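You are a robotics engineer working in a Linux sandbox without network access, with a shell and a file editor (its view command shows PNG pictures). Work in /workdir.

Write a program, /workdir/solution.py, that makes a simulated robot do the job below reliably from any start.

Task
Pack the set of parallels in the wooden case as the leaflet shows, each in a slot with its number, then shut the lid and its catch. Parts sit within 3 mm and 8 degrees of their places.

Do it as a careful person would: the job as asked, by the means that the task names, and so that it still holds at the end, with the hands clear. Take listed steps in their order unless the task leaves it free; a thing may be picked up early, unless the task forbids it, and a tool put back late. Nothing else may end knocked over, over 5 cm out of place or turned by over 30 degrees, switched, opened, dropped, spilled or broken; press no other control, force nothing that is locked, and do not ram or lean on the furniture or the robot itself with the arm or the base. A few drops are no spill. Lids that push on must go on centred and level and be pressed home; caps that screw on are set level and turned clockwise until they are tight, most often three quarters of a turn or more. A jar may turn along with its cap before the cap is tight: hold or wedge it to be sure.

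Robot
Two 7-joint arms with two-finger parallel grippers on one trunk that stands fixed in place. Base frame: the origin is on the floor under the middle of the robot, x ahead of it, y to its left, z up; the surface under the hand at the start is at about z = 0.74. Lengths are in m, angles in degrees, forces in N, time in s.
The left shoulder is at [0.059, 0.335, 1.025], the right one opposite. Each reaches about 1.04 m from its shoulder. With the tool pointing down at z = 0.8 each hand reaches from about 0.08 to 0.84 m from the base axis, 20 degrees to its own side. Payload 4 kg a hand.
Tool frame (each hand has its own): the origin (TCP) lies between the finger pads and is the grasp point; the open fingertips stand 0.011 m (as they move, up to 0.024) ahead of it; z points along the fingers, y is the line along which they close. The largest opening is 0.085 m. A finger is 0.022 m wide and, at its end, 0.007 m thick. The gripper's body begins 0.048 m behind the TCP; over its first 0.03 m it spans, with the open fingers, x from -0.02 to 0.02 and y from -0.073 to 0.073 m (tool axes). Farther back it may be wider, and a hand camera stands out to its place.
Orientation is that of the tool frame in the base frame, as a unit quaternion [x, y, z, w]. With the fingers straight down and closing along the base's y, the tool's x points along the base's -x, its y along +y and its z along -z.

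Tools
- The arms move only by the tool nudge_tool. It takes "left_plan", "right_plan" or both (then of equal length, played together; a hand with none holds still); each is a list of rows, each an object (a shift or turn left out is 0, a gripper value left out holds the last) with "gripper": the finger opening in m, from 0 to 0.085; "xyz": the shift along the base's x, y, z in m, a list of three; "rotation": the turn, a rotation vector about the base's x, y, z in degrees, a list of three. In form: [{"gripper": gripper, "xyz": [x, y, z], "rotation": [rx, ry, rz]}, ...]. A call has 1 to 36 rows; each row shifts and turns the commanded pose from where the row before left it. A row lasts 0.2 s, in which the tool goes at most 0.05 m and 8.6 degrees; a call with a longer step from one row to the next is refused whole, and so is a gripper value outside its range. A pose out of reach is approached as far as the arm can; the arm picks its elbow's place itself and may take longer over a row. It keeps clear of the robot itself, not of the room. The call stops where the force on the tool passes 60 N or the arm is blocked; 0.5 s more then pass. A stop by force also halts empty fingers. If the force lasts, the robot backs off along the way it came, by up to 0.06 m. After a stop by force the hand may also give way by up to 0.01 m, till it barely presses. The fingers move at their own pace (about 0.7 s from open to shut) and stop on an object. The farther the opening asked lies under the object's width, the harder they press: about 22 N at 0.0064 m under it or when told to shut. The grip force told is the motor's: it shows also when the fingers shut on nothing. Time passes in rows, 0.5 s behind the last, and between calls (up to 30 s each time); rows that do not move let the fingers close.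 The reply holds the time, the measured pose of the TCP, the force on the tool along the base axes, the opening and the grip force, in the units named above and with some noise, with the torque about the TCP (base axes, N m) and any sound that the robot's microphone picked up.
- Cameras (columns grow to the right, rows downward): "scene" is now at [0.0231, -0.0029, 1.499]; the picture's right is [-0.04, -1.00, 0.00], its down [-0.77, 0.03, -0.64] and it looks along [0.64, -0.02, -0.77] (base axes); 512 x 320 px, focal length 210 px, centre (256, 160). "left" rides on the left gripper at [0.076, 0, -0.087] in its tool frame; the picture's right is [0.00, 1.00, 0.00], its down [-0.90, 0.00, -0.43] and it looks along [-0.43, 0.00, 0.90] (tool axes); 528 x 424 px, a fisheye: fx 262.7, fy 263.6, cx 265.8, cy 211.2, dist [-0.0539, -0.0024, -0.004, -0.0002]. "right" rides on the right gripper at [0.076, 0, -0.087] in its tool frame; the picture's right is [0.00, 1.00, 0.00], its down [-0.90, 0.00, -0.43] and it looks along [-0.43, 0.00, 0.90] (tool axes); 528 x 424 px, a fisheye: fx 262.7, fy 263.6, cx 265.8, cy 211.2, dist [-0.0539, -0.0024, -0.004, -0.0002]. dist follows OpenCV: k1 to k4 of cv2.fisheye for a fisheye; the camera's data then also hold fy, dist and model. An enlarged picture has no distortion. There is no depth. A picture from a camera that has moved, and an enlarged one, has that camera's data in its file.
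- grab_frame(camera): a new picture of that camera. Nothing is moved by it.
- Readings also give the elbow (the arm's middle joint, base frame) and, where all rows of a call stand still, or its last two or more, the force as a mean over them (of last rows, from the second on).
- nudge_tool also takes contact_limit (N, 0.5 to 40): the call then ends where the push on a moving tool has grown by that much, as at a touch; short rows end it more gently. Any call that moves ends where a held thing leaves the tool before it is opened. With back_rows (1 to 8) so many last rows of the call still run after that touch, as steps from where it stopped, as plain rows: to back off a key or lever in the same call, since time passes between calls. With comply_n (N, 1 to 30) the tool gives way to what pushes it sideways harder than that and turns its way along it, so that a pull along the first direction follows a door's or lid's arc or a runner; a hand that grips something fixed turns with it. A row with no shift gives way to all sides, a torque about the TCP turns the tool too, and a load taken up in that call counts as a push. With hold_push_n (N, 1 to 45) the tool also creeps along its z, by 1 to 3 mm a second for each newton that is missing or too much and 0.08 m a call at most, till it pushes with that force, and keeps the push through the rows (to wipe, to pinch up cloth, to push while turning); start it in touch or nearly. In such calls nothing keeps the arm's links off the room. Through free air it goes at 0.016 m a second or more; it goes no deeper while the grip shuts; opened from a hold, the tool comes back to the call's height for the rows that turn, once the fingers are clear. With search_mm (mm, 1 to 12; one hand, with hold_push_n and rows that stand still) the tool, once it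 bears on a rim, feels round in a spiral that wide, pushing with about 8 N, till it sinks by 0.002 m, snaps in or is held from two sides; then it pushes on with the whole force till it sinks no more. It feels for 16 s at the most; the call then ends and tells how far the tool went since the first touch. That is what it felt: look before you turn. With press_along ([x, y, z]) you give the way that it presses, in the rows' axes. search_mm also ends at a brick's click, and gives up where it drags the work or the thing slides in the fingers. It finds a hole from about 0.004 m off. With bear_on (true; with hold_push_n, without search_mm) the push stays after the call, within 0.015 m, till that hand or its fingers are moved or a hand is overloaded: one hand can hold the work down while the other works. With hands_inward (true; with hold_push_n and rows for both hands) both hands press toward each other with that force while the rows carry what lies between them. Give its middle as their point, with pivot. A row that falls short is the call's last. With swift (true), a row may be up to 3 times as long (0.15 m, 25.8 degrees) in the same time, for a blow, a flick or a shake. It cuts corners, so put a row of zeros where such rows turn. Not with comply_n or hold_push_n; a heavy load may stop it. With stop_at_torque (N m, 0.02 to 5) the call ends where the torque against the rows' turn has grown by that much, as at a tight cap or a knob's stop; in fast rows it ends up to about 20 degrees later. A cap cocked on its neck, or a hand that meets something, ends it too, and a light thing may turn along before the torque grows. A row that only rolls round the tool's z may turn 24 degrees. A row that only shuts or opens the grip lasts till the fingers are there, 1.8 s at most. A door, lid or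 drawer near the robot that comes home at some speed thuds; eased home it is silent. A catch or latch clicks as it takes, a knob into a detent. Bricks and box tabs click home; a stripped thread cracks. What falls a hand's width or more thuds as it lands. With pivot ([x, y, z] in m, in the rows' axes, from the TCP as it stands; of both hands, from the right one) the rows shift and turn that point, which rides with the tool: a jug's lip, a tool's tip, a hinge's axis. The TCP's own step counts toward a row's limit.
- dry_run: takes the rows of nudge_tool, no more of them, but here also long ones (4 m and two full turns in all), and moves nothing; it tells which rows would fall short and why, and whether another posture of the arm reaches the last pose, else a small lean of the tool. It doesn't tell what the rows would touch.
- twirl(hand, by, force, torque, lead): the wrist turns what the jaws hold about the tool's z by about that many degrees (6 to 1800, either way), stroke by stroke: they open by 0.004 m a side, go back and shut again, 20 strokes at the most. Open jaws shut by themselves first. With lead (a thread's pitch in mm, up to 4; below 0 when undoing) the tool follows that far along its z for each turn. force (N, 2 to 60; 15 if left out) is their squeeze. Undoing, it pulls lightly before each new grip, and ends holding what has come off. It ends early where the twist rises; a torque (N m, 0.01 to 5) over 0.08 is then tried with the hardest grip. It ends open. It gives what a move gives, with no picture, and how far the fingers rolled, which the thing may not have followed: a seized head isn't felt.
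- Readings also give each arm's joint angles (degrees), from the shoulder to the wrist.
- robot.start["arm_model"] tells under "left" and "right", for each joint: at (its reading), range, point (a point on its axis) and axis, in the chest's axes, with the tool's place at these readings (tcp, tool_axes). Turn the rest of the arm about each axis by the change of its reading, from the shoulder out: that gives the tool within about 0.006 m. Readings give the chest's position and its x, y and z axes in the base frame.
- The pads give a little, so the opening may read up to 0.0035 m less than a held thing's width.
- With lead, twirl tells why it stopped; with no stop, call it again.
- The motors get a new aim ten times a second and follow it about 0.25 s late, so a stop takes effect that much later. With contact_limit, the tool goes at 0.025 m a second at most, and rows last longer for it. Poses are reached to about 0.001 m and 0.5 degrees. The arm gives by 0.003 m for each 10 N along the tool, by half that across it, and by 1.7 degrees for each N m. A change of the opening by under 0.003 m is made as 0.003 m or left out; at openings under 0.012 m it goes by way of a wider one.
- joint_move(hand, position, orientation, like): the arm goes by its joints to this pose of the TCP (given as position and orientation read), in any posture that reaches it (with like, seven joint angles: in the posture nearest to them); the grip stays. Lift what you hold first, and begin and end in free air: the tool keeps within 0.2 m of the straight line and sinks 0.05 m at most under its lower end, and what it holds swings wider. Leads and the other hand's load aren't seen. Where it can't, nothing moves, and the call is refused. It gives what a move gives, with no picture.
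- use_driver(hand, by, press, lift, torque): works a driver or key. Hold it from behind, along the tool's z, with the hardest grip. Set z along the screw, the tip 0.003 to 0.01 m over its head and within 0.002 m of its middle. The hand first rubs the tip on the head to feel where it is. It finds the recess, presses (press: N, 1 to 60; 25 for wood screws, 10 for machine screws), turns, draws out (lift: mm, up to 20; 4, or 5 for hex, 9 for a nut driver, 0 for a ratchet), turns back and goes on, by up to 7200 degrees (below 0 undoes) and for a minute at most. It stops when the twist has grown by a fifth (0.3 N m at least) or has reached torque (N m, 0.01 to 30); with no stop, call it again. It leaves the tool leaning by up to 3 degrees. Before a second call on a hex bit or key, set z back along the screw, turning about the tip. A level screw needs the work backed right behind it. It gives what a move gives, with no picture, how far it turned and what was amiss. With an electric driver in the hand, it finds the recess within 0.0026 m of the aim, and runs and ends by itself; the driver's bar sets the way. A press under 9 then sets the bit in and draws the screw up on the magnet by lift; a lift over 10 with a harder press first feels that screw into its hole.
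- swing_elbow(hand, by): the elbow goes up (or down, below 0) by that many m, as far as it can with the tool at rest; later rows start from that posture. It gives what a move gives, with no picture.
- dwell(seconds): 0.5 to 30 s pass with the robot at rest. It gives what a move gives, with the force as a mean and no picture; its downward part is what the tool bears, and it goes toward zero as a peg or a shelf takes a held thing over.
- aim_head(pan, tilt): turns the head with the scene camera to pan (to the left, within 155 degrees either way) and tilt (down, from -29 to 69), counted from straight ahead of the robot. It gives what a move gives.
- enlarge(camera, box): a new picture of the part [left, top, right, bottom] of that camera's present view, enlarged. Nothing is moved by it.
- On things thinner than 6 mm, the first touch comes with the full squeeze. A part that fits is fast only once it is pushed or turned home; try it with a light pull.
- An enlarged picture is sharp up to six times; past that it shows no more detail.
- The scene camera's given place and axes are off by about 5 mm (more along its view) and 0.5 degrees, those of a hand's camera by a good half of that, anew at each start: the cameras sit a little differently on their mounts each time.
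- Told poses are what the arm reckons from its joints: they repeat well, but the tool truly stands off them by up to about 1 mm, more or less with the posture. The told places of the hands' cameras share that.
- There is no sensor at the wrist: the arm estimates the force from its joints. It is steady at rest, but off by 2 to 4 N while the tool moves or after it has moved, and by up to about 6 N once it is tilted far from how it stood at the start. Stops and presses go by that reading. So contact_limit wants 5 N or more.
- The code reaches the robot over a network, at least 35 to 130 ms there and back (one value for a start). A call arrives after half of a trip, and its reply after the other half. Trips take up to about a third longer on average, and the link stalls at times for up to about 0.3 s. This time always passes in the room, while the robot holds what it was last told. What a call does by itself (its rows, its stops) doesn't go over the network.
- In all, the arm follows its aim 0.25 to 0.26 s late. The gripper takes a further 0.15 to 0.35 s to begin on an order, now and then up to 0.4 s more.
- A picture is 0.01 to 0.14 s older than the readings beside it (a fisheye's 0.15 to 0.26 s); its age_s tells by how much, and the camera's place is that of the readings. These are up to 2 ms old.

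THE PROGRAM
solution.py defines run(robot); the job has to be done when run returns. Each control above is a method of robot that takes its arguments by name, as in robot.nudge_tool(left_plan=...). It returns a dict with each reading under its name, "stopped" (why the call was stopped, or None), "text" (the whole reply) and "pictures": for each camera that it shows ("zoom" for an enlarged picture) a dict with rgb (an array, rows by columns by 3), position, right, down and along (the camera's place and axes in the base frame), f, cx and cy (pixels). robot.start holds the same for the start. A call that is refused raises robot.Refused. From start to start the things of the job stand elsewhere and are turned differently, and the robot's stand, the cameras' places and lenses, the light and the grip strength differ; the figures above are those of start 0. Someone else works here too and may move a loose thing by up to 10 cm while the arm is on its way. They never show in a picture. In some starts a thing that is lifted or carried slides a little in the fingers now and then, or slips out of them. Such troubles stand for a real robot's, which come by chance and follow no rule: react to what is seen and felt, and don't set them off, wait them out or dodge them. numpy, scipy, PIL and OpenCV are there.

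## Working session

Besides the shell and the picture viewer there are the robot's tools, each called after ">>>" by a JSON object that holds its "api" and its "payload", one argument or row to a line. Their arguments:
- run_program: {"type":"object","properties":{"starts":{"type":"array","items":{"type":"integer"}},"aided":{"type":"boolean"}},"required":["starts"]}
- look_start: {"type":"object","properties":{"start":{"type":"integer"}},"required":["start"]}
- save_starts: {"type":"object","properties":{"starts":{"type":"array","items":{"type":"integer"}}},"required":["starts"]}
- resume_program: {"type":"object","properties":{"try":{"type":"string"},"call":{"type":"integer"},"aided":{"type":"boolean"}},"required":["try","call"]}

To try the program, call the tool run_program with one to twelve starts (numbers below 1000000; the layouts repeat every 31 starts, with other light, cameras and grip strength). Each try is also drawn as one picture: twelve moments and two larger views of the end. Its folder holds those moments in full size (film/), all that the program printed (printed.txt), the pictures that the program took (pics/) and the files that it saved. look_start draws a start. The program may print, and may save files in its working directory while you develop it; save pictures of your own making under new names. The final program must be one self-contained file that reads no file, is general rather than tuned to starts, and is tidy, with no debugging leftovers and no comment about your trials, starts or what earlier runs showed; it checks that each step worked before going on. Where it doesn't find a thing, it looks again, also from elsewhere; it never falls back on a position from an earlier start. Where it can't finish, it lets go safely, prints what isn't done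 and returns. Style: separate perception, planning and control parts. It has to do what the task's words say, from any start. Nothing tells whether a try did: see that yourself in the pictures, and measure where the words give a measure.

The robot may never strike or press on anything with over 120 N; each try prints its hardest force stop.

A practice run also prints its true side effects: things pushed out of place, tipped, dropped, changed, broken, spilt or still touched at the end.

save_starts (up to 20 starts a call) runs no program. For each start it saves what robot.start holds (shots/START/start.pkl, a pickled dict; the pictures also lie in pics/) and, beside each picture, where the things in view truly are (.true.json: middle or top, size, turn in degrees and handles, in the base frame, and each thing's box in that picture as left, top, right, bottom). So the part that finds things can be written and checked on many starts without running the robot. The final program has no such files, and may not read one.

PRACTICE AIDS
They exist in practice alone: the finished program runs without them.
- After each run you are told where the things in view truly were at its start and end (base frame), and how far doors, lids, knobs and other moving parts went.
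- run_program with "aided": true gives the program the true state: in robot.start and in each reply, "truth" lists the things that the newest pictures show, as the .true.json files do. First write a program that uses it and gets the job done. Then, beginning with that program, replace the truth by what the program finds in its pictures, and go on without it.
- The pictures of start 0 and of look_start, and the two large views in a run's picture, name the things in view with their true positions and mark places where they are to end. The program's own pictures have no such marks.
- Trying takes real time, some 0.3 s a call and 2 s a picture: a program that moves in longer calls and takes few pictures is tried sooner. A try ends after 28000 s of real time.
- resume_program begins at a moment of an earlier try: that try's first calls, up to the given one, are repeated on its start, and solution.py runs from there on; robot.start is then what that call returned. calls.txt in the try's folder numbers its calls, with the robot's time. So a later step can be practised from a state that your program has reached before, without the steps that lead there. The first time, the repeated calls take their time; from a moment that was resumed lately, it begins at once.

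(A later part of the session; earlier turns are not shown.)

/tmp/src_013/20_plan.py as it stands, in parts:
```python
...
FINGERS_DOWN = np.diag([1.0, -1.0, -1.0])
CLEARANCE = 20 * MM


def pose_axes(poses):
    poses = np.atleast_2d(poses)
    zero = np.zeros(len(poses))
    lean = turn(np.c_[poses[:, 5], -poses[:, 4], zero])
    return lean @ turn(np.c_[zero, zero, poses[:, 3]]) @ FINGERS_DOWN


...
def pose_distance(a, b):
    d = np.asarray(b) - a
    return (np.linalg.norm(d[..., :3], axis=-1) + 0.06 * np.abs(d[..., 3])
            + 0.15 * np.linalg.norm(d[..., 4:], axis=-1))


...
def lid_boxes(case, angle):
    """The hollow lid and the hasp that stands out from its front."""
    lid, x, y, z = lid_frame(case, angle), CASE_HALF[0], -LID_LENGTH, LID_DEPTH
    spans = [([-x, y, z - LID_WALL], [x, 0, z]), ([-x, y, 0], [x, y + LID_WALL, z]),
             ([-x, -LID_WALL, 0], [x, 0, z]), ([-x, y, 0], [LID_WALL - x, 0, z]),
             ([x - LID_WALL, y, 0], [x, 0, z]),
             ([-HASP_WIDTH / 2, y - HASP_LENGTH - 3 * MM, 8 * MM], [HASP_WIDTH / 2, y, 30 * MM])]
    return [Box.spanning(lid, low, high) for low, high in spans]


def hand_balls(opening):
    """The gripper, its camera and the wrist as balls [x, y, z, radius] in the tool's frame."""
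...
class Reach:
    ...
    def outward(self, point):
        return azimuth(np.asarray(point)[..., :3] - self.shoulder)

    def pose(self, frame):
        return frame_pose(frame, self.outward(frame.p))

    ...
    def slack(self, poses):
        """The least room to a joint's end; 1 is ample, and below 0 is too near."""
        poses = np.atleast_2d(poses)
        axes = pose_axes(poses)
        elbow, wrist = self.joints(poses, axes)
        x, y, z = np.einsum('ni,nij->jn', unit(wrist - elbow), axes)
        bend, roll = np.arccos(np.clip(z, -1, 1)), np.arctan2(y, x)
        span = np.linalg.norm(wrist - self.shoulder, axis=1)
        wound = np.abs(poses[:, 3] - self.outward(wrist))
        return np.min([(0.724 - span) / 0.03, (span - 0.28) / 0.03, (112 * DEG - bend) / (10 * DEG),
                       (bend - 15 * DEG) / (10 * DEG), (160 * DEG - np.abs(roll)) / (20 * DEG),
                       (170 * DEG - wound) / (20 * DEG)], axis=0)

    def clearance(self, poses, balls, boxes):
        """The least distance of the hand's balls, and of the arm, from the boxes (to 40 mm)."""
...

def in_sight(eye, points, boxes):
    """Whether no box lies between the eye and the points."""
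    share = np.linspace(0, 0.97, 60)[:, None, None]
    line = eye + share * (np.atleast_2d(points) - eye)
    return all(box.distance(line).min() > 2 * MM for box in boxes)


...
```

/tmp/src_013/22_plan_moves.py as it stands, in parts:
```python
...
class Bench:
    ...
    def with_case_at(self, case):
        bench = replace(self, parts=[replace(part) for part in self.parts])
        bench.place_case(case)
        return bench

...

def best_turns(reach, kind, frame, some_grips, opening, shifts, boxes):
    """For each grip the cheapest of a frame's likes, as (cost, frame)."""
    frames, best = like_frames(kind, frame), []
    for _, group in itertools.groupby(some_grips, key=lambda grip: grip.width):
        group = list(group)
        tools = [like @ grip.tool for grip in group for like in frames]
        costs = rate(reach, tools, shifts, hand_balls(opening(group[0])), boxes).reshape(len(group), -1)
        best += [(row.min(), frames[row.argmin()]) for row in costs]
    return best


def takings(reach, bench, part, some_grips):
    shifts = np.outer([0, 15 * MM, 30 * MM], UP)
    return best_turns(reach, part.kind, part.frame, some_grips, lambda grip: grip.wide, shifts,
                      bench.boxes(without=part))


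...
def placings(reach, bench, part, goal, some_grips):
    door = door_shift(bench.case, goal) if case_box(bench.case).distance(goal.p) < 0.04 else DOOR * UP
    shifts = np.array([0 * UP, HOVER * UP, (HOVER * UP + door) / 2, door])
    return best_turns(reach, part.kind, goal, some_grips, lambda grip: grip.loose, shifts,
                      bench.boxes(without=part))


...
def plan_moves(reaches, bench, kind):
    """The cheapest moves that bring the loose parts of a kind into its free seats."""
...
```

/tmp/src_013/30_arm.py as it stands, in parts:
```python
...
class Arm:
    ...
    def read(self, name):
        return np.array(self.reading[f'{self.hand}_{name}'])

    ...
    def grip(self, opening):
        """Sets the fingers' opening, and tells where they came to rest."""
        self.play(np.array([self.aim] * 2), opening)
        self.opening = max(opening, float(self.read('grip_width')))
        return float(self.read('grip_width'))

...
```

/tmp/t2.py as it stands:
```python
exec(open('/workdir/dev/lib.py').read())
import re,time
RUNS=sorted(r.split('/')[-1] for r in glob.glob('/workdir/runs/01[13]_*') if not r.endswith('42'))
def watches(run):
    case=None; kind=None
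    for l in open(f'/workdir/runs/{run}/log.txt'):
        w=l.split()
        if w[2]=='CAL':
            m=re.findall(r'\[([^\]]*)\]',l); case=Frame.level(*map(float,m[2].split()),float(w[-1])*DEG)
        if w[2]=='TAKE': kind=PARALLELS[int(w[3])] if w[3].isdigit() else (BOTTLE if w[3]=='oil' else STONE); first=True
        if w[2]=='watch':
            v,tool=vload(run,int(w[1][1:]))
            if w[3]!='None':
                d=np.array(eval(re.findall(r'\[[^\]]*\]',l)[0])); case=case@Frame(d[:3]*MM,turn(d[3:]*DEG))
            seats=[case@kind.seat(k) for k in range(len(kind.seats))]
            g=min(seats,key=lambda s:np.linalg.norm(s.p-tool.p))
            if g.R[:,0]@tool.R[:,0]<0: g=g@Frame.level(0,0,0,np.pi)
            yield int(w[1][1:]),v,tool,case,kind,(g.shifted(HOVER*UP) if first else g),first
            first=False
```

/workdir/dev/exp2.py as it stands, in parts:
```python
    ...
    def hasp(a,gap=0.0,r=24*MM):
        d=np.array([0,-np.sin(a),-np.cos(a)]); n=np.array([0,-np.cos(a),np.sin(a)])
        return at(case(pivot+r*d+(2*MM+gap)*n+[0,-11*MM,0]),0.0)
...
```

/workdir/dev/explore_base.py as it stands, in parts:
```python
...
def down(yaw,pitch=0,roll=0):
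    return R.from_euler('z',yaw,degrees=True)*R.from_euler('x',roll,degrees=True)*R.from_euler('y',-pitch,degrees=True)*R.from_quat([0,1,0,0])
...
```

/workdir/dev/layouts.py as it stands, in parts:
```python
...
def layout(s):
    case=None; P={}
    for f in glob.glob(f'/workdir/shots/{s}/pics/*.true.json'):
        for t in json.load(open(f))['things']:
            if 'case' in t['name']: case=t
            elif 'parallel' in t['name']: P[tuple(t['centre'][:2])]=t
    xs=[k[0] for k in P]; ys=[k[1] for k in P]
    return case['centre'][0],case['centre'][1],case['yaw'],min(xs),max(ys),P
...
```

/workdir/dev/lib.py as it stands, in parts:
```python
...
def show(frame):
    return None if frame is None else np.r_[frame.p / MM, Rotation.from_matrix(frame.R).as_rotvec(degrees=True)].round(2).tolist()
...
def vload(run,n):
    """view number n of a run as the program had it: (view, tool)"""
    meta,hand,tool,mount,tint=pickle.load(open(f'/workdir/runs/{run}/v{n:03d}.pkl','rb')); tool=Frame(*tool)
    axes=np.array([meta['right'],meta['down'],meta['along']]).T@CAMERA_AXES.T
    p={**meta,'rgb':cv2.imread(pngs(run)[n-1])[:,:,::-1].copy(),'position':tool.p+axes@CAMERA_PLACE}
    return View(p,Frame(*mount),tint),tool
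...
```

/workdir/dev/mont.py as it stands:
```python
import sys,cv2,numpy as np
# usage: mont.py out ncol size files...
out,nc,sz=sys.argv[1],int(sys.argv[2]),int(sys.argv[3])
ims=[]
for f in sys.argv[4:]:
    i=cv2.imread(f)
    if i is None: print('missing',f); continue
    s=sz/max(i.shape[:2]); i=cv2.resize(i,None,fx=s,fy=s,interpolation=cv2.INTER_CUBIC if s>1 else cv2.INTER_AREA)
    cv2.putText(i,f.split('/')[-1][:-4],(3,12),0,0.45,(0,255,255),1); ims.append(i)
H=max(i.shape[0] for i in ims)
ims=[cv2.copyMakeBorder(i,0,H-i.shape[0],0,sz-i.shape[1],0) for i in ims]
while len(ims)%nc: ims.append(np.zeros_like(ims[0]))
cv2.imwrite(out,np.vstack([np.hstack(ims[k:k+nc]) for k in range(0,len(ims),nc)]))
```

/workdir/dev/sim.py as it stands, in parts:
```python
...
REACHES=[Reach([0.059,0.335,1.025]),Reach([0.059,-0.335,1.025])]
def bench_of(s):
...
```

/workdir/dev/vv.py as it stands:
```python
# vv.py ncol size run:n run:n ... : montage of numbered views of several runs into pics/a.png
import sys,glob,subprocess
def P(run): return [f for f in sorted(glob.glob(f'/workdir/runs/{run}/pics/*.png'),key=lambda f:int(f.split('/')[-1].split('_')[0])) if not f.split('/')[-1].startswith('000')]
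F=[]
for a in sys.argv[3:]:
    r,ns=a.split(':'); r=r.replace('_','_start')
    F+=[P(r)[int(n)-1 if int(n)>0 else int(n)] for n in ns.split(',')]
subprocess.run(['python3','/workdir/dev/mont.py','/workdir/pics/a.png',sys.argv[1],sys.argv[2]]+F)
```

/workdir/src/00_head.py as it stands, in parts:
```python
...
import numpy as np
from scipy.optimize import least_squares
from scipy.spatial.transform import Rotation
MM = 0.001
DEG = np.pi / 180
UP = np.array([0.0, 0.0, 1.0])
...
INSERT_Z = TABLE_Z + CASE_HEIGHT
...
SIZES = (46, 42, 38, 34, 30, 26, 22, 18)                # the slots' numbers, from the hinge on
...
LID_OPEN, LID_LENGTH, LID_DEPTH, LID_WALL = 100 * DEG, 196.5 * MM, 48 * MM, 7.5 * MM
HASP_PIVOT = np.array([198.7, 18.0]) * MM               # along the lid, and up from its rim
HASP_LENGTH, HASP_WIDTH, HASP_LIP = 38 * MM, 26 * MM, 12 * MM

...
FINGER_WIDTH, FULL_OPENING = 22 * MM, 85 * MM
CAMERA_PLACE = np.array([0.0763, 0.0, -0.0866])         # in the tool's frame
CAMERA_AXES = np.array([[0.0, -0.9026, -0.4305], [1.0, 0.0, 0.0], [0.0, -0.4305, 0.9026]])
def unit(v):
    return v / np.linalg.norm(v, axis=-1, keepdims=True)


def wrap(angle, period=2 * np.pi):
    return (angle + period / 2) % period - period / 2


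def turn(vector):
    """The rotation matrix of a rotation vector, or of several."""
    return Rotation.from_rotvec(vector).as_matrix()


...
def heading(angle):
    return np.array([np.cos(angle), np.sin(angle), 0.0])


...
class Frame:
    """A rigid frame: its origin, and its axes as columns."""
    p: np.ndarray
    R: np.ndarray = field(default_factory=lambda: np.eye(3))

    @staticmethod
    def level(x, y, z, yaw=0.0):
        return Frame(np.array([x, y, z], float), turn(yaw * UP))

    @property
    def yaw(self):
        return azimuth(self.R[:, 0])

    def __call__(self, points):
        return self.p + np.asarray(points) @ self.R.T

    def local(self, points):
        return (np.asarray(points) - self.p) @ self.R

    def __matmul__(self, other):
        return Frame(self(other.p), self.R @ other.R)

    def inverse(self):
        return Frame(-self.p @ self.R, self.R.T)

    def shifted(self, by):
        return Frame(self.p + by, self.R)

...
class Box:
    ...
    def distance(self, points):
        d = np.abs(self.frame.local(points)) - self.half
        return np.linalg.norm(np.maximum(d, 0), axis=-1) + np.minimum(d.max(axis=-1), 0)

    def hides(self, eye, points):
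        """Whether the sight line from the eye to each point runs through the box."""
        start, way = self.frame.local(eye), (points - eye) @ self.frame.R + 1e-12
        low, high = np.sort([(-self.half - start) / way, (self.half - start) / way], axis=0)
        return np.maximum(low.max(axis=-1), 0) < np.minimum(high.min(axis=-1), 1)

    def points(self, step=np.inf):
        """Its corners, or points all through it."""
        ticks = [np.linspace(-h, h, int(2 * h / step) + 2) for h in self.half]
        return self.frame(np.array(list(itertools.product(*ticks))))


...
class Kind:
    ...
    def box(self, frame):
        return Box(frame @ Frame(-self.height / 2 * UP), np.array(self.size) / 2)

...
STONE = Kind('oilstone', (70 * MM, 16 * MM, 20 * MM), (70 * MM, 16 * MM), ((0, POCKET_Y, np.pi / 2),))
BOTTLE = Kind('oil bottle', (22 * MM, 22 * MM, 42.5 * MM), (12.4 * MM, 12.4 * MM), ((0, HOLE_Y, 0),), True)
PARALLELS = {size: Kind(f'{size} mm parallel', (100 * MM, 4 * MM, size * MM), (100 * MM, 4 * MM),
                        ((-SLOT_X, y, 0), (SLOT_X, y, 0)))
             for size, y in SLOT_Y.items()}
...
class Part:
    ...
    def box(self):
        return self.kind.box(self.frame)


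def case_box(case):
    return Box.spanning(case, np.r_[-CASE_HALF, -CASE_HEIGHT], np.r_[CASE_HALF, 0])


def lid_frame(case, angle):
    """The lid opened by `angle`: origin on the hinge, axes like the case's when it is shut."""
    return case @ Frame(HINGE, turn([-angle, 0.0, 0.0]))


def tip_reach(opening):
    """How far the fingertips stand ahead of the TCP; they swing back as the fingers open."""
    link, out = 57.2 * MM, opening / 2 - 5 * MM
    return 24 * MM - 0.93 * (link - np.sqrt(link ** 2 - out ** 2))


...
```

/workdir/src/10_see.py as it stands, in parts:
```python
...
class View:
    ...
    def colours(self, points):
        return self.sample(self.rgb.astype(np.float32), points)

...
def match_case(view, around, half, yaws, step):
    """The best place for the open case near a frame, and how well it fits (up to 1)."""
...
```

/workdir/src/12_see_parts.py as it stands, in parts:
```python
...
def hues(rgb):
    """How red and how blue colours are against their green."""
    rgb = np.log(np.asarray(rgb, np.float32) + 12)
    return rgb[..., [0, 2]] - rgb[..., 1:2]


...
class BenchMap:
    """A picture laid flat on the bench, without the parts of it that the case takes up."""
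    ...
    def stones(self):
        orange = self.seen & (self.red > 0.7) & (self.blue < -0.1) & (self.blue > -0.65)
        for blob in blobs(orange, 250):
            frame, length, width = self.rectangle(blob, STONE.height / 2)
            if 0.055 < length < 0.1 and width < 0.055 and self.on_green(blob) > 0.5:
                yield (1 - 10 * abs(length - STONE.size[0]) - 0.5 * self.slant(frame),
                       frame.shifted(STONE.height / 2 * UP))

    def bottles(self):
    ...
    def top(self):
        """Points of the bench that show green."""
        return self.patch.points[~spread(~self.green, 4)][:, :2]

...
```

```bash
cd /workdir; cat > /tmp/t12.py <<'E'
exec(open('/tmp/t2.py').read())
sys.path.insert(0,'/workdir/dev'); from layouts import layout
for run in RUNS[int(sys.argv[1])::2]:
    cx,cy,yaw,x0,yl,_=layout(int(run.split('start')[1])%31)
    v,tool=vload(run,3); t=time.time()
    bench = Frame.level(0.65, 0.0, INSERT_Z)
    s0, rough = match_case(v, bench, 0.47, np.arange(0, 360, 3) * DEG, 3 * MM)
    sc=[match_case(v, rough, 0.2, [side + k * DEG for k in range(-3, 4)], 1.5 * MM) for side in (0,np.pi)]
    c=max(sc,key=lambda s:s[0])[1]
    maps=[BenchMap(vload(run,k)[0],c) for k in (1,2,3)]
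    print(run,round(s0,2),[round(s[0],2) for s in sc],show(Frame.level(cx,cy,INSERT_Z,yaw*DEG).inverse()@c)[:2],round(wrap(c.yaw-yaw*DEG)/DEG,1),[len(list(m.stones())) for m in maps],[len(list(m.bottles())) for m in maps],round(time.time()-t,1))
E
export OMP_NUM_THREADS=1; (python3 /tmp/t12.py 0 >/tmp/o0 & python3 /tmp/t12.py 1 >/tmp/o1; wait); cat /tmp/o0 /tmp/o1 | cut -c5- | sed 's/np.float..//g'; python3 dev/vv.py 3 420 013_36:1,2,3
```

```text
start0 0.88 [(0.88), (0.62)] [-4.45, 1.99] -0.0 [0, 1, 0] [0, 0, 1] 1.5
start13 0.84 [(0.91), (0.65)] [1.15, -1.29] 0.0 [0, 1, 0] [1, 0, 1] 1.4
start23 0.92 [(0.91), (0.64)] [1.04, 4.34] 0.0 [0, 0, 0] [1, 0, 0] 1.2
start12 0.8 [(0.91), (0.67)] [-2.63, 2.96] 0.0 [0, 1, 1] [1, 0, 0] 1.5
start36 0.79 [(0.89), (0.63)] [2.4, 7.41] 0.0 [0, 0, 0] [1, 1, 1] 1.4
start40 0.86 [(0.92), (0.66)] [-0.58, 1.26] 0.0 [0, 1, 0] [1, 0, 0] 1.4
start43 0.8 [(0.91), (0.65)] [-2.14, 5.99] -1.0 [0, 1, 1] [0, 0, 0] 1.3
start46 0.84 [(0.85), (0.65)] [-0.69, 1.51] 0.0 [0, 1, 0] [1, 1, 1] 1.5
start51 0.9 [(0.93), (0.67)] [-1.72, 1.12] 0.0 [0, 1, 0] [0, 0, 1] 1.4
start12 0.8 [(0.91), (0.67)] [-2.63, 2.96] 0.0 [0, 1, 1] [1, 0, 0] 1.6
start16 0.87 [(0.93), (0.67)] [-2.42, 0.77] 0.0 [0, 0, 1] [1, 0, 1] 1.4
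start7 0.89 [(0.9), (0.66)] [-3.34, 2.53] -0.0 [0, 1, 1] [0, 0, 1] 1.2
start34 0.91 [(0.91), (0.67)] [2.08, -1.14] 0.0 [0, 1, 1] [0, 0, 0] 1.5
start37 0.86 [(0.91), (0.65)] [2.92, 3.66] -0.0 [0, 0, 0] [1, 0, 1] 1.4
start41 0.86 [(0.89), (0.63)] [-3.12, -1.0] 1.0 [0, 1, 0] [0, 0, 0] 1.3
start45 0.9 [(0.92), (0.67)] [2.13, 5.33] 0.0 [0, 1, 1] [1, 0, 1] 1.3
start49 0.85 [(0.92), (0.65)] [2.52, 6.37] 0.0 [0, 1, 0] [0, 1, 0] 1.4
```

View /workdir/pics/a.png

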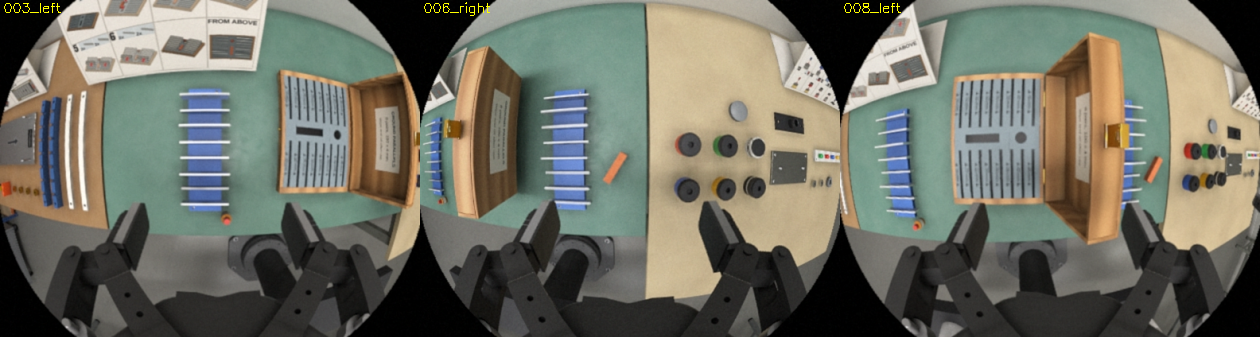

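```bash
cd /workdir; cat > /tmp/t13.py <<'E'
exec(open('/tmp/t2.py').read())
for run in RUNS:
    row={}
    for n,v,tool,case,kind,frame,first in watches(run):
        H=lambda pts:np.median((hues(v.colours(pts[None])[0])-v.tint),axis=0).round(2)
        B=lambda pts:int(np.median(v.colours(pts[None])))
        if not first and kind is STONE:
            pts=frame(np.array([[x,0,0] for x in np.linspace(-30,30,13)])*MM); row['stone']=H(pts)
        if not first and kind is BOTTLE:
            row['cap']=H(frame(np.array([[x,0,0] for x in np.linspace(-3,3,5)])*MM)); e=unit(frame.local(v.camera.p)*[1,1,0])
            row['amber']=H(frame(np.array([e*r*MM-0.0155*UP for r in (8.5,9,9.5)])))
        if not first and kind is PARALLELS[34]:
            row['steel']=H(frame(np.array([[x,0,0] for x in np.linspace(15,45,13)])*MM))
    v,_=vload(run,4); 
    row['wood']=H(case(np.array([[s*131,y,0] for s in(-1,1) for y in np.linspace(-60,60,5)])*MM)); row['insert']=H(case(np.array([[s*16,y,0] for s in(-1,1) for y in np.linspace(-60,60,5)])*MM))
    print(run[-7:],'tint',v.tint.round(2),*[f'{k} {row[k]}' for k in sorted(row)])
E
python3 /tmp/t13.py | sed 's/  */ /g'
```

```text
_start0 tint [-0.23 -0.08] amber [ 0.59 -0.41] cap [0.65 0.05] insert [0.13 0.12] wood [ 0.44 -0.21]
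start12 tint [-0.19 -0.16] insert [0.15 0.13] wood [0.19 0.15]
start13 tint [-0.16 -0.15] amber [ 0.67 -0.62] cap [0.81 0.05] insert [0.15 0.13] steel [0.23 0.09] stone [ 0.79 -0.28] wood [ 0.49 -0.26]
start16 tint [-0.2 -0.14] amber [ 0.59 -0.41] cap [0.66 0.07] insert [0.14 0.12] steel [0.21 0.09] stone [ 0.78 -0.27] wood [ 0.46 -0.26]
start23 tint [-0.18 -0.1 ] amber [ 0.58 -0.43] cap [0.93 0.05] insert [0.13 0.13] steel [0.22 0.08] wood [ 0.45 -0.25]
_start7 tint [-0.21 -0.17] amber [ 0.6 -0.37] cap [0.76 0.06] insert [0.15 0.13] steel [0.24 0.1 ] stone [ 0.8 -0.27] wood [ 0.47 -0.24]
start12 tint [-0.19 -0.16] amber [ 0.65 -0.58] cap [ 1.05 -0.02] insert [0.15 0.13] steel [0.23 0.09] wood [ 0.47 -0.24]
start34 tint [-0.21 -0.13] amber [ 0.63 -0.4 ] cap [0.89 0.01] insert [0.14 0.13] steel [0.24 0.08] stone [ 0.8 -0.28] wood [ 0.48 -0.23]
start36 tint [-0.2 -0.09] amber [ 0.66 -0.6 ] cap [0.77 0.04] insert [0.13 0.12] steel [0.21 0.08] wood [ 0.46 -0.26]
start37 tint [-0.21 -0.12] amber [ 0.63 -0.49] cap [0.25 0.02] insert [0.14 0.13] steel [0.22 0.08] wood [ 0.46 -0.26]
start40 tint [-0.2 -0.13] amber [ 0.6 -0.4] cap [0.7 0.07] insert [0.14 0.13] steel [0.24 0.09] stone [ 0.79 -0.25] wood [ 0.41 -0.17]
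start41 tint [-0.22 -0.07] amber [ 1.17 -0.11] cap [0.32 0.11] insert [0.14 0.12] steel [0.24 0.08] stone [ 0.79 -0.25] wood [ 0.45 -0.21]
start43 tint [-0.21 -0.1 ] amber [ 0.61 -0.41] cap [ 1.06 -0.04] insert [0.13 0.12] steel [0.23 0.09] stone [ 0.78 -0.28] wood [0.18 0.1 ]
start45 tint [-0.26 -0.09] amber [ 0.58 -0.35] cap [ 1.04 -0.07] insert [0.14 0.13] steel [0.25 0.07] stone [ 0.8 -0.27] wood [ 0.49 -0.25]
start46 tint [-0.26 -0.08] amber [ 0.61 -0.44] cap [ 0.97 -0.15] insert [0.14 0.13] steel [0.26 0.04] stone [ 0.79 -0.31] wood [ 0.47 -0.24]
start49 tint [-0.21 -0.17] amber [ 0.65 -0.52] cap [0.74 0.06] insert [0.14 0.13] steel [0.23 0.09] stone [ 0.79 -0.27] wood [ 0.4 -0.14]
start51 tint [-0.2 -0.08] amber [ 0.64 -0.52] cap [0.77 0.06] insert [0.13 0.12] steel [0.2 0.08] wood [ 0.46 -0.24]
```

```bash
cd /workdir
python3 - <<'E'
p='/workdir/src/00_head.py'; s=open(p).read()
s=s.replace("HASP_LENGTH, HASP_WIDTH, HASP_LIP = 38 * MM, 26 * MM, 12 * MM","HASP_LENGTH, HASP_WIDTH, HASP_OPEN = 38 * MM, 26 * MM, 80 * DEG")
s=s.replace('''def tip_reach(opening):''','''def hasp_frame(case, lid, angle):
    """The hasp raised by `angle` from the lid's front: origin on its pivot, -y along it."""
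    pivot = np.array([0.0, -HASP_PIVOT[0], HASP_PIVOT[1]])
    return lid_frame(case, lid) @ Frame(pivot, turn([np.pi / 2 - angle, 0.0, 0.0]))


def tip_reach(opening):''')
s=s.replace("from scipy.optimize import least_squares","from scipy.optimize import least_squares, linear_sum_assignment")
open(p,'w').write(s)

p='/workdir/src/20_plan.py'; s=open(p).read()
s=s.replace('''    """The hollow lid and the hasp that stands out from its front."""''','''    """The hollow lid and, last, the hasp that stands out from its front."""''')
s=s.replace('''        return np.min([(0.724 - span) / 0.03, (span - 0.28) / 0.03, (112 * DEG - bend) / (10 * DEG),
''','''        return np.min([(0.724 - span) / 0.03, (span - 0.28) / 0.03, (112 * DEG - bend) / (10 * DEG),
                       (np.linalg.norm(wrist[:, :2], axis=1) - TRUNK_ROOM) / 0.03,
''').replace("CLEARANCE = 20 * MM\n","CLEARANCE, TRUNK_ROOM = 20 * MM, 0.25\n")
i=s.index('def in_sight')
s=s[:i]+'''def eyes_over(point, height, aside=None):
    """Places for a camera over a point, or to either side of it, each with a cost."""
    if aside is None:
        shifts = [(np.zeros(3), 0.0)] + [(0.25 * heading(a * DEG), 0.08) for a in range(0, 360, 60)]
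    else:
        shifts = [(0.42 * aside, 0.0), (-0.42 * aside, 0.05)]
    return [(point + more * height * (UP + shift), cost + 0.4 * (more - 1))
            for shift, cost in shifts for more in (1, 1.3, 1.7)]


def vantages(reach, now, points, eyes, balls, boxes, screens, yaws=None):
    """Poses from which the hand's camera looks down on the points, the handiest first."""
    out = reach.outward(points.mean(axis=0))
    yaws = out + np.arange(-150, 151, 30) * DEG if yaws is None else yaws
    eyes = [(eye, cost) for eye, cost in eyes if not any(box.hides(eye, points).any() for box in screens)]
    table = [np.r_[eye, out + wrap(yaw - out), lean * DEG * heading(out)[:2], cost + 0.003 * lean]
             for (eye, cost), yaw, lean in itertools.product(eyes, yaws, range(0, 41, 10))]
    if not table:
        return
    poses, costs = np.array(table)[:, :6], np.array(table)[:, 6]
    axes = pose_axes(poses)
    rays = unit((points[None] - poses[:, None, :3]) @ (axes @ CAMERA_AXES))
    shown = np.mean((rays[..., 2] > np.cos(52 * DEG)) & (np.abs(rays[..., 1] + 0.24) < 0.42), axis=1)
    poses[:, :3] -= axes @ CAMERA_PLACE
    costs = costs + 0.3 * pose_distance(now, poses) + 0.5 * (1 - shown)
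    usable = np.flatnonzero((reach.slack(poses) > 0.2) & (shown > 0.6))
    for k in usable[np.argsort(costs[usable])]:
        if reach.clearance(poses[k], balls, boxes)[0] > CLEARANCE:
            yield poses[k]


'''
open(p,'w').write(s)

p='/workdir/src/22_plan_moves.py'; s=open(p).read()
s=s.replace('''    @property
    def wide(self):
        return min(self.width + 13 * MM, FULL_OPENING)

    @property
    def loose(self):
        return self.width + 6 * MM
''','''    @property
    def opening(self):
        return min(self.width + (6 if self.width < 8 * MM else 12) * MM, FULL_OPENING)
''')
s=s.replace("def best_turns(reach, kind, frame, some_grips, opening, shifts, boxes):","def best_turns(reach, kind, frame, some_grips, shifts, boxes):").replace("hand_balls(opening(group[0]))","hand_balls(group[0].opening)")
s=s.replace('''    return best_turns(reach, part.kind, part.frame, some_grips, lambda grip: grip.wide, shifts,
                      bench.boxes(without=part))''','''    return best_turns(reach, part.kind, part.frame, some_grips, shifts, bench.boxes(without=part))''')
s=s.replace('''    return best_turns(reach, part.kind, goal, some_grips, lambda grip: grip.loose, shifts,
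                      bench.boxes(without=part))''','''    return best_turns(reach, part.kind, goal, some_grips, shifts, bench.boxes(without=part))''')
open(p,'w').write(s)
E
cat > src/24_plan_case.py <<'E'
# ---- the lid, the catch and the place of the case -------------------------------------
HASP_LEFT = 72 * DEG                # how far the hasp stands out when the lid is down


def pinch_on_hasp(case, side, lid, hasp, lean):
    """The tool with its pads on the hasp's edges, and its wrist leaning toward the hinge."""
    axes = case.R @ turn([-lean, 0.0, 0.0]) @ turn(side * np.pi / 2 * UP) @ FINGERS_DOWN
    point = hasp_frame(case, lid, hasp)([0.0, -28 * MM, 0.0])
    return Frame(point - (tip_reach(HASP_WIDTH) - 9 * MM) * axes[:, 2], axes)


def path_cost(reach, tools, opening, boxes_along):
    """A cost for a path of tool frames; infinite where it is out of reach or not clear."""
    poses = np.array([reach.pose(tool) for tool in tools])
    slack, balls = reach.slack(poses).min(), hand_balls(opening)
    if slack < 0:
        return np.inf
    room = min(reach.clearance(pose, balls, boxes)[0] for pose, boxes in zip(poses, boxes_along))
    return np.exp(-slack / 0.4) + np.exp(-room / (4 * MM)) if room > 0 else np.inf


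def plan_lid(reaches, bench):
    """An arm and the strokes, as tool frames, by which it lowers the lid by its hasp; or None.

    The lid turns farther than a hand can turn with it. So the first strokes only fold the
    hasp, which then unfolds again during the last stroke, as the lid comes down.
    """
    fixed, plans = bench.boxes(lid=False), []
    for reach, side, lean, folded in itertools.product(
            reaches, (-1, 1), np.arange(20, 91, 10) * DEG, np.array([42, 32, 22]) * DEG):
        swing = LID_OPEN - (HASP_LEFT - folded)
        steps = np.linspace(HASP_OPEN, folded, int((HASP_OPEN - folded) / swing) + 2)
        strokes = [np.linspace([LID_OPEN, a, lean], [LID_OPEN, b, lean - (a - b)], 7)
                   for a, b in zip(steps, steps[1:])]
        strokes.append(np.linspace([LID_OPEN, folded, lean], [0, HASP_LEFT, lean - swing], 31))
        states = np.vstack([stroke[::3] for stroke in strokes])
        cost = path_cost(reach, [pinch_on_hasp(bench.case, side, *state) for state in states],
                         HASP_WIDTH + 14 * MM, (fixed + lid_boxes(bench.case, s[0])[:-1] for s in states))
        plans.append((cost + 0.1 * len(strokes), reach, side, strokes))
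    cost, reach, side, strokes = min(plans, key=lambda plan: plan[0])
    log(plan=(cost, reach.shoulder[1], side, strokes[-1][[0, -1]] / DEG))
    if np.isinf(cost):
        return None
    return reach, [[pinch_on_hasp(bench.case, side, *state) for state in stroke] for stroke in strokes]


def finger_on_hasp(case, axes, hasp):
    """The shut fingers with an edge of their tips on the outside of the hasp."""
    edge = hasp_frame(case, 0.0, hasp)([0.0, -24 * MM, 2 * MM])
    inward = axes[:, 0] * np.sign(axes[:, 0] @ case.R[:, 1])
    return Frame(edge - FINGER_WIDTH / 2 * inward - tip_reach(0.0) * axes[:, 2], axes)


def plan_catch(reaches, bench):
    """An arm and the tool frames by which it folds the hasp down and presses it home; or None."""
    boxes, plans = bench.boxes(lid=False) + lid_boxes(bench.case, 0.0)[:-1], []
    for reach, side, tilt, lean in itertools.product(
            reaches, (-1, 1), np.arange(-40, 41, 10) * DEG, np.array([3, 8, 20]) * DEG):
        axes = bench.case.R @ turn([lean, 0.0, 0.0]) @ turn([0.0, tilt, 0.0]) @ turn(side * np.pi / 2 * UP) @ FINGERS_DOWN
        tools = [finger_on_hasp(bench.case, axes, hasp * DEG) for hasp in range(110, -11, -10)]
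        cost = path_cost(reach, tools[:-1:11] + tools[6:7], 0.0, itertools.repeat(boxes))
        plans.append((cost + tilt ** 2 + lean, reach, tools))
    cost, reach, tools = min(plans, key=lambda plan: plan[0])
    log(plan=(cost, reach.shoulder[1], bench.case.R.T @ tools[0].R[:, 2]))
    return None if np.isinf(cost) else (reach, tools)


def is_workable(reaches, bench):
    """Whether the arms reach all that is left to do at the case where it stands."""
    packed = replace(bench, parts=[])
    return (plan_lid(reaches, packed) is not None and plan_catch(reaches, packed) is not None
            and all(len(plan_moves(reaches, bench, kind)) == len(bench.loose(kind))
                    for kind in (PARALLELS[SIZES[0]], PARALLELS[SIZES[-1]])))


def plan_case_shift(reaches, bench):
    """The shortest shift of the case to where it is within easy reach; None if there is none."""
    things = bench.fixtures + [part.box() for part in bench.loose()]
    shifts = [np.array([-x, y, 0.0]) for x in np.arange(0, 0.25, 0.03) for y in (0, -0.04, 0.04)]
    for spare, shift in itertools.product((20 * MM, 0.0), sorted(shifts, key=np.linalg.norm)):
        swept = np.vstack([case_box(bench.case.shifted(share * shift)).points(0.02) for share in (0.3, 0.6, 1)])
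        room = min(box.distance(swept).min() for box in things)
        if shift.any() and (room < 12 * MM or bench.top.distance(swept).max() > 0):
            continue
        if is_workable(reaches, bench.with_case_at(bench.case.shifted(shift + [spare, 0, 0]))):
            return shift
    return None


E
cat > /tmp/t14.py <<'E'
exec(open('/workdir/dev/sim.py').read())
PL=[]
def log(*a,**k):
    if 'plan' in k: PL.append(k['plan'])
for s in range(int(sys.argv[1]),31,2):
    b=bench_of(s); t=time.time(); sh=plan_case_shift(REACHES,b); t=time.time()-t
    if sh is None: print(s,'NONE',b.case.p); continue
    b2=b.with_case_at(b.case.shifted(sh)); b2.parts=[]; plan_lid(REACHES,b2); plan_catch(REACHES,b2)
    print(s,b.case.p[:2].round(2),round(b.case.yaw/DEG),sh[:2],round(t),'s lid',round(PL[-2][0],2),PL[-2][1:3],PL[-2][3][0,1:],PL[-2][3][1,2].round(),'catch',round(PL[-1][0],2),PL[-1][1],PL[-1][2].round(2))
E
export OMP_NUM_THREADS=1; (python3 /tmp/t14.py 0 >/tmp/o0 2>&1 & python3 /tmp/t14.py 1 >/tmp/o1 2>&1; wait); cat /tmp/o0 /tmp/o1 | sed 's/np.float64//g' | sort -n
```

```text
0 [0.64 0.02] -177 [-0.03  0.  ] 1 s lid 0.67 ((-0.335), -1) [32. 70.] 10.0 catch 0.52 0.335 [-0.    0.14 -0.99]
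1 NONE [ 0.676  -0.0166  0.768 ]
2 NONE [0.6731 0.0276 0.768 ]
3 [0.68 0.02] 36 [-0.06  0.04] 2 s lid 0.92 ((0.335), -1) [22. 60.] 10.0 catch 0.59 -0.335 [ 0.17  0.14 -0.98]
4 NONE [ 0.73   -0.0408  0.768 ]
5 [0.69 0.08] 178 [-0.09 -0.04] 5 s lid 0.87 ((-0.335), -1) [32. 70.] 10.0 catch 0.52 0.335 [-0.    0.14 -0.99]
6 [ 0.67 -0.05] -2 [-0.06  0.04] 2 s lid 0.65 ((0.335), -1) [42. 80.] 10.0 catch 0.52 -0.335 [ 0.    0.14 -0.99]
7 [0.62 0.01] -12 [-0.  0.] 1 s lid 0.48 ((0.335), -1) [42. 70.] 0.0 catch 0.52 -0.335 [-0.    0.14 -0.99]
8 [ 0.72 -0.12] 150 [-0.06  0.  ] 2 s lid 0.7 ((-0.335), 1) [32. 70.] 10.0 catch 0.73 0.335 [-0.17  0.14 -0.98]
9 [0.62 0.03] -172 [-0.  0.] 1 s lid 0.83 ((-0.335), -1) [42. 80.] 10.0 catch 0.52 0.335 [ 0.    0.14 -0.99]
10 [ 0.68 -0.01] 165 [-0.06 -0.04] 2 s lid 0.62 ((-0.335), 1) [32. 70.] 10.0 catch 0.53 0.335 [-0.    0.14 -0.99]
11 [0.62 0.03] 170 [-0.03  0.  ] 1 s lid 0.67 ((-0.335), 1) [42. 80.] 10.0 catch 0.52 0.335 [-0.    0.14 -0.99]
12 [ 0.6  -0.01] -7 [-0.  0.] 1 s lid 0.57 ((0.335), -1) [42. 70.] 0.0 catch 0.52 -0.335 [ 0.    0.14 -0.99]
13 [0.66 0.03] 176 [-0.03 -0.04] 1 s lid 0.81 ((-0.335), -1) [32. 70.] 10.0 catch 0.52 0.335 [ 0.    0.14 -0.99]
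14 NONE [ 0.6331 -0.0117  0.768 ]
15 NONE [0.606  0.1308 0.768 ]
16 [ 0.63 -0.02] -25 [-0.06  0.  ] 1 s lid 0.48 ((0.335), -1) [42. 50.] -20.0 catch 0.53 -0.335 [ 0.    0.14 -0.99]
17 [0.7  0.07] 28 [-0.06  0.  ] 2 s lid 0.74 ((0.335), 1) [32. 70.] 10.0 catch 0.59 -0.335 [ 0.17  0.14 -0.98]
18 [ 0.64 -0.02] 179 [-0.  0.] 1 s lid 0.74 ((-0.335), 1) [32. 70.] 10.0 catch 0.52 0.335 [ 0.    0.14 -0.99]
19 NONE [ 0.7711 -0.0216  0.768 ]
20 [0.68 0.02] 178 [-0.06 -0.04] 2 s lid 0.63 ((-0.335), -1) [32. 70.] 10.0 catch 0.52 0.335 [-0.    0.14 -0.99]
21 [0.58 0.05] 175 [-0.  0.] 1 s lid 0.66 ((-0.335), 1) [32. 70.] 10.0 catch 0.52 0.335 [-0.    0.14 -0.99]
22 NONE [ 0.691  -0.0048  0.768 ]
23 [ 0.6 -0. ] 27 [-0.  0.] 0 s lid 0.88 ((0.335), 1) [32. 70.] 10.0 catch 0.53 -0.335 [ 0.    0.14 -0.99]
24 NONE [ 0.6931 -0.0322  0.768 ]
25 [ 0.78 -0.  ] 127 [-0.12  0.04] 2 s lid 0.78 ((0.335), 1) [32. 70.] 10.0 catch 0.77 0.335 [-0.34  0.13 -0.93]
26 NONE [ 0.492  -0.0359  0.768 ]
27 [0.65 0.09] 160 [-0.03  0.04] 1 s lid 0.52 ((0.335), 1) [42. 20.] -50.0 catch 0.52 0.335 [ 0.    0.14 -0.99]
28 [ 0.58 -0.04] -8 [-0.  0.] 1 s lid 0.61 ((0.335), -1) [32. 70.] 10.0 catch 0.53 -0.335 [ 0.    0.14 -0.99]
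29 [ 0.66 -0.01] 126 [-0.09  0.  ] 3 s lid 0.34 ((0.335), -1) [42. 70.] 0.0 catch 0.59 0.335 [-0.17  0.14 -0.98]
30 NONE [ 0.66   -0.0455  0.768 ]
```

```bash
cd /workdir; sed -i 's/CLEARANCE, TRUNK_ROOM = 20 \* MM, 0.25/CLEARANCE, TRUNK_ROOM = 20 * MM, 0.15/' src/20_plan.py
python3 - <<'E'
p='/workdir/src/24_plan_case.py'; s=open(p).read()
s=s.replace("np.array([42, 32, 22]) * DEG","np.array([42, 32, 22, 12]) * DEG")
s=s.replace('''        swept = np.vstack([case_box(bench.case.shifted(share * shift)).points(0.02) for share in (0.3, 0.6, 1)])
        room = min(box.distance(swept).min() for box in things)
        if shift.any() and (room < 12 * MM or bench.top.distance(swept).max() > 0):
            continue
''','''        swept = np.vstack([shell + share * shift for share in (0.25, 0.5, 0.75, 1)])
        room = min(box.distance(swept).min() for box in things)
        if shift.any() and (room < least or bench.top.distance(foot + shift).max() > 0):
            continue
''')
s=s.replace('''    shifts = [np.array([-x, y, 0.0]) for x in np.arange(0, 0.25, 0.03) for y in (0, -0.04, 0.04)]
''','''    foot = case_box(bench.case).points(0.015)
    shell = np.vstack([foot, lid_boxes(bench.case, LID_OPEN)[2].points(0.015)])
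    least = min([12 * MM] + [box.distance(shell).min() for box in things])
    shifts = [np.array([-x, y, 0.0]) for x in np.arange(0, 0.25, 0.025) for y in np.arange(-2, 3) * 0.025]
''')
open(p,'w').write(s)
E
export OMP_NUM_THREADS=1; (python3 /tmp/t14.py 0 >/tmp/o0 2>&1 & python3 /tmp/t14.py 1 >/tmp/o1 2>&1; wait); cat /tmp/o0 /tmp/o1 | sed 's/np.float64//g' | sort -n
```

```text
0 [0.64 0.02] -177 [-0.    -0.025] 1 s lid 0.77 ((-0.335), -1) [32. 70.] 10.0 catch 0.52 0.335 [-0.    0.14 -0.99]
1 [ 0.68 -0.02] 82 [-0.075  0.   ] 6 s lid 0.85 ((-0.335), -1) [22. 60.] 10.0 catch 1.17 -0.335 [ 0.5   0.12 -0.86]
2 [0.67 0.03] 79 [-0.05   0.025] 4 s lid 1.48 ((0.335), -1) [12. 50.] 10.0 catch 1.78 -0.335 [ 0.64  0.11 -0.76]
3 [0.68 0.02] 36 [-0.075  0.   ] 3 s lid 1.0 ((0.335), -1) [22. 60.] 10.0 catch 0.58 -0.335 [-0.    0.14 -0.99]
4 [ 0.73 -0.04] 87 [-0.125 -0.05 ] 11 s lid 0.98 ((-0.335), -1) [32. 60.] -0.0 catch 1.46 -0.335 [ 0.5   0.12 -0.86]
5 [0.69 0.08] 178 [-0.1  -0.05] 7 s lid 0.67 ((-0.335), -1) [32. 70.] 10.0 catch 0.52 0.335 [-0.    0.14 -0.99]
6 [ 0.67 -0.05] -2 [-0.05  0.05] 5 s lid 0.67 ((0.335), -1) [32. 70.] 10.0 catch 0.52 -0.335 [ 0.    0.14 -0.99]
7 [0.62 0.01] -12 [-0.  0.] 1 s lid 0.48 ((0.335), -1) [42. 70.] 0.0 catch 0.52 -0.335 [-0.    0.14 -0.99]
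8 [ 0.72 -0.12] 150 [-0.075  0.05 ] 5 s lid 0.83 ((-0.335), 1) [42. 80.] 10.0 catch 0.6 0.335 [-0.17  0.14 -0.98]
9 [0.62 0.03] -172 [-0.  0.] 1 s lid 0.83 ((-0.335), -1) [42. 80.] 10.0 catch 0.52 0.335 [ 0.    0.14 -0.99]
10 [ 0.68 -0.01] 165 [-0.075  0.   ] 4 s lid 0.67 ((-0.335), 1) [42. 80.] 10.0 catch 0.52 0.335 [-0.    0.14 -0.99]
11 [0.62 0.03] 170 [-0.05   0.025] 3 s lid 0.68 ((-0.335), 1) [32. 70.] 10.0 catch 0.52 0.335 [-0.    0.14 -0.99]
12 [ 0.6  -0.01] -7 [-0.  0.] 1 s lid 0.57 ((0.335), -1) [42. 70.] 0.0 catch 0.52 -0.335 [ 0.    0.14 -0.99]
13 [0.66 0.03] 176 [-0.025 -0.05 ] 4 s lid 0.79 ((-0.335), -1) [42. 80.] 10.0 catch 0.52 0.335 [ 0.    0.14 -0.99]
14 [ 0.63 -0.01] 103 [-0.025  0.   ] 1 s lid 0.77 ((0.335), -1) [32. 70.] 10.0 catch 1.09 0.335 [-0.5   0.12 -0.86]
15 [0.61 0.13] 93 [-0.    -0.025] 1 s lid 0.82 ((0.335), -1) [32. 60.] -0.0 catch 1.45 0.335 [-0.5   0.12 -0.86]
16 [ 0.63 -0.02] -25 [-0.05  0.  ] 1 s lid 0.64 ((0.335), -1) [42. 50.] -20.0 catch 0.53 -0.335 [ 0.    0.14 -0.99]
17 [0.7  0.07] 28 [-0.075  0.   ] 4 s lid 0.72 ((0.335), 1) [32. 70.] 10.0 catch 0.59 -0.335 [ 0.17  0.14 -0.98]
18 [ 0.64 -0.02] 179 [-0.  0.] 1 s lid 0.74 ((-0.335), 1) [32. 70.] 10.0 catch 0.52 0.335 [ 0.    0.14 -0.99]
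19 [ 0.77 -0.02] 102 [-0.15  -0.025] 4 s lid 1.52 ((-0.335), -1) [12. 50.] 10.0 catch 1.7 0.335 [-0.64  0.11 -0.76]
20 [0.68 0.02] 178 [-0.05  -0.025] 4 s lid 0.78 ((-0.335), 1) [32. 70.] 10.0 catch 0.52 0.335 [-0.    0.14 -0.99]
21 [0.58 0.05] 175 [-0.  0.] 1 s lid 0.66 ((-0.335), 1) [32. 70.] 10.0 catch 0.52 0.335 [-0.    0.14 -0.99]
22 [ 0.69 -0.  ] 87 [-0.1  0. ] 8 s lid 1.17 ((0.335), -1) [22. 60.] 10.0 catch 1.45 -0.335 [ 0.5   0.12 -0.86]
23 [ 0.6 -0. ] 27 [-0.  0.] 1 s lid 0.88 ((0.335), 1) [32. 70.] 10.0 catch 0.53 -0.335 [ 0.    0.14 -0.99]
24 [ 0.69 -0.03] -22 [-0.075  0.025] 6 s lid 1.95 ((0.335), -1) [12. 30.] -10.0 catch 0.53 -0.335 [-0.    0.14 -0.99]
25 NONE [ 0.7756 -0.0038  0.768 ]
26 [ 0.49 -0.04] 89 [-0.  0.] 1 s lid 1.24 ((-0.335), -1) [12. 30.] -10.0 catch 0.57 -0.335 [ 0.    0.14 -0.99]
27 [0.65 0.09] 160 [-0.025  0.05 ] 3 s lid 0.49 ((0.335), 1) [32. 20.] -40.0 catch 0.52 0.335 [ 0.    0.14 -0.99]
28 [ 0.58 -0.04] -8 [-0.  0.] 1 s lid 0.61 ((0.335), -1) [32. 70.] 10.0 catch 0.53 -0.335 [ 0.    0.14 -0.99]
29 [ 0.66 -0.01] 126 [-0.025  0.05 ] 2 s lid 0.63 ((0.335), -1) [32. 70.] 10.0 catch 0.75 0.335 [-0.34  0.13 -0.93]
30 [ 0.66 -0.05] 81 [-0.05  0.  ] 4 s lid 0.83 ((-0.335), -1) [22. 60.] 10.0 catch 1.18 -0.335 [ 0.5   0.12 -0.86]
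```

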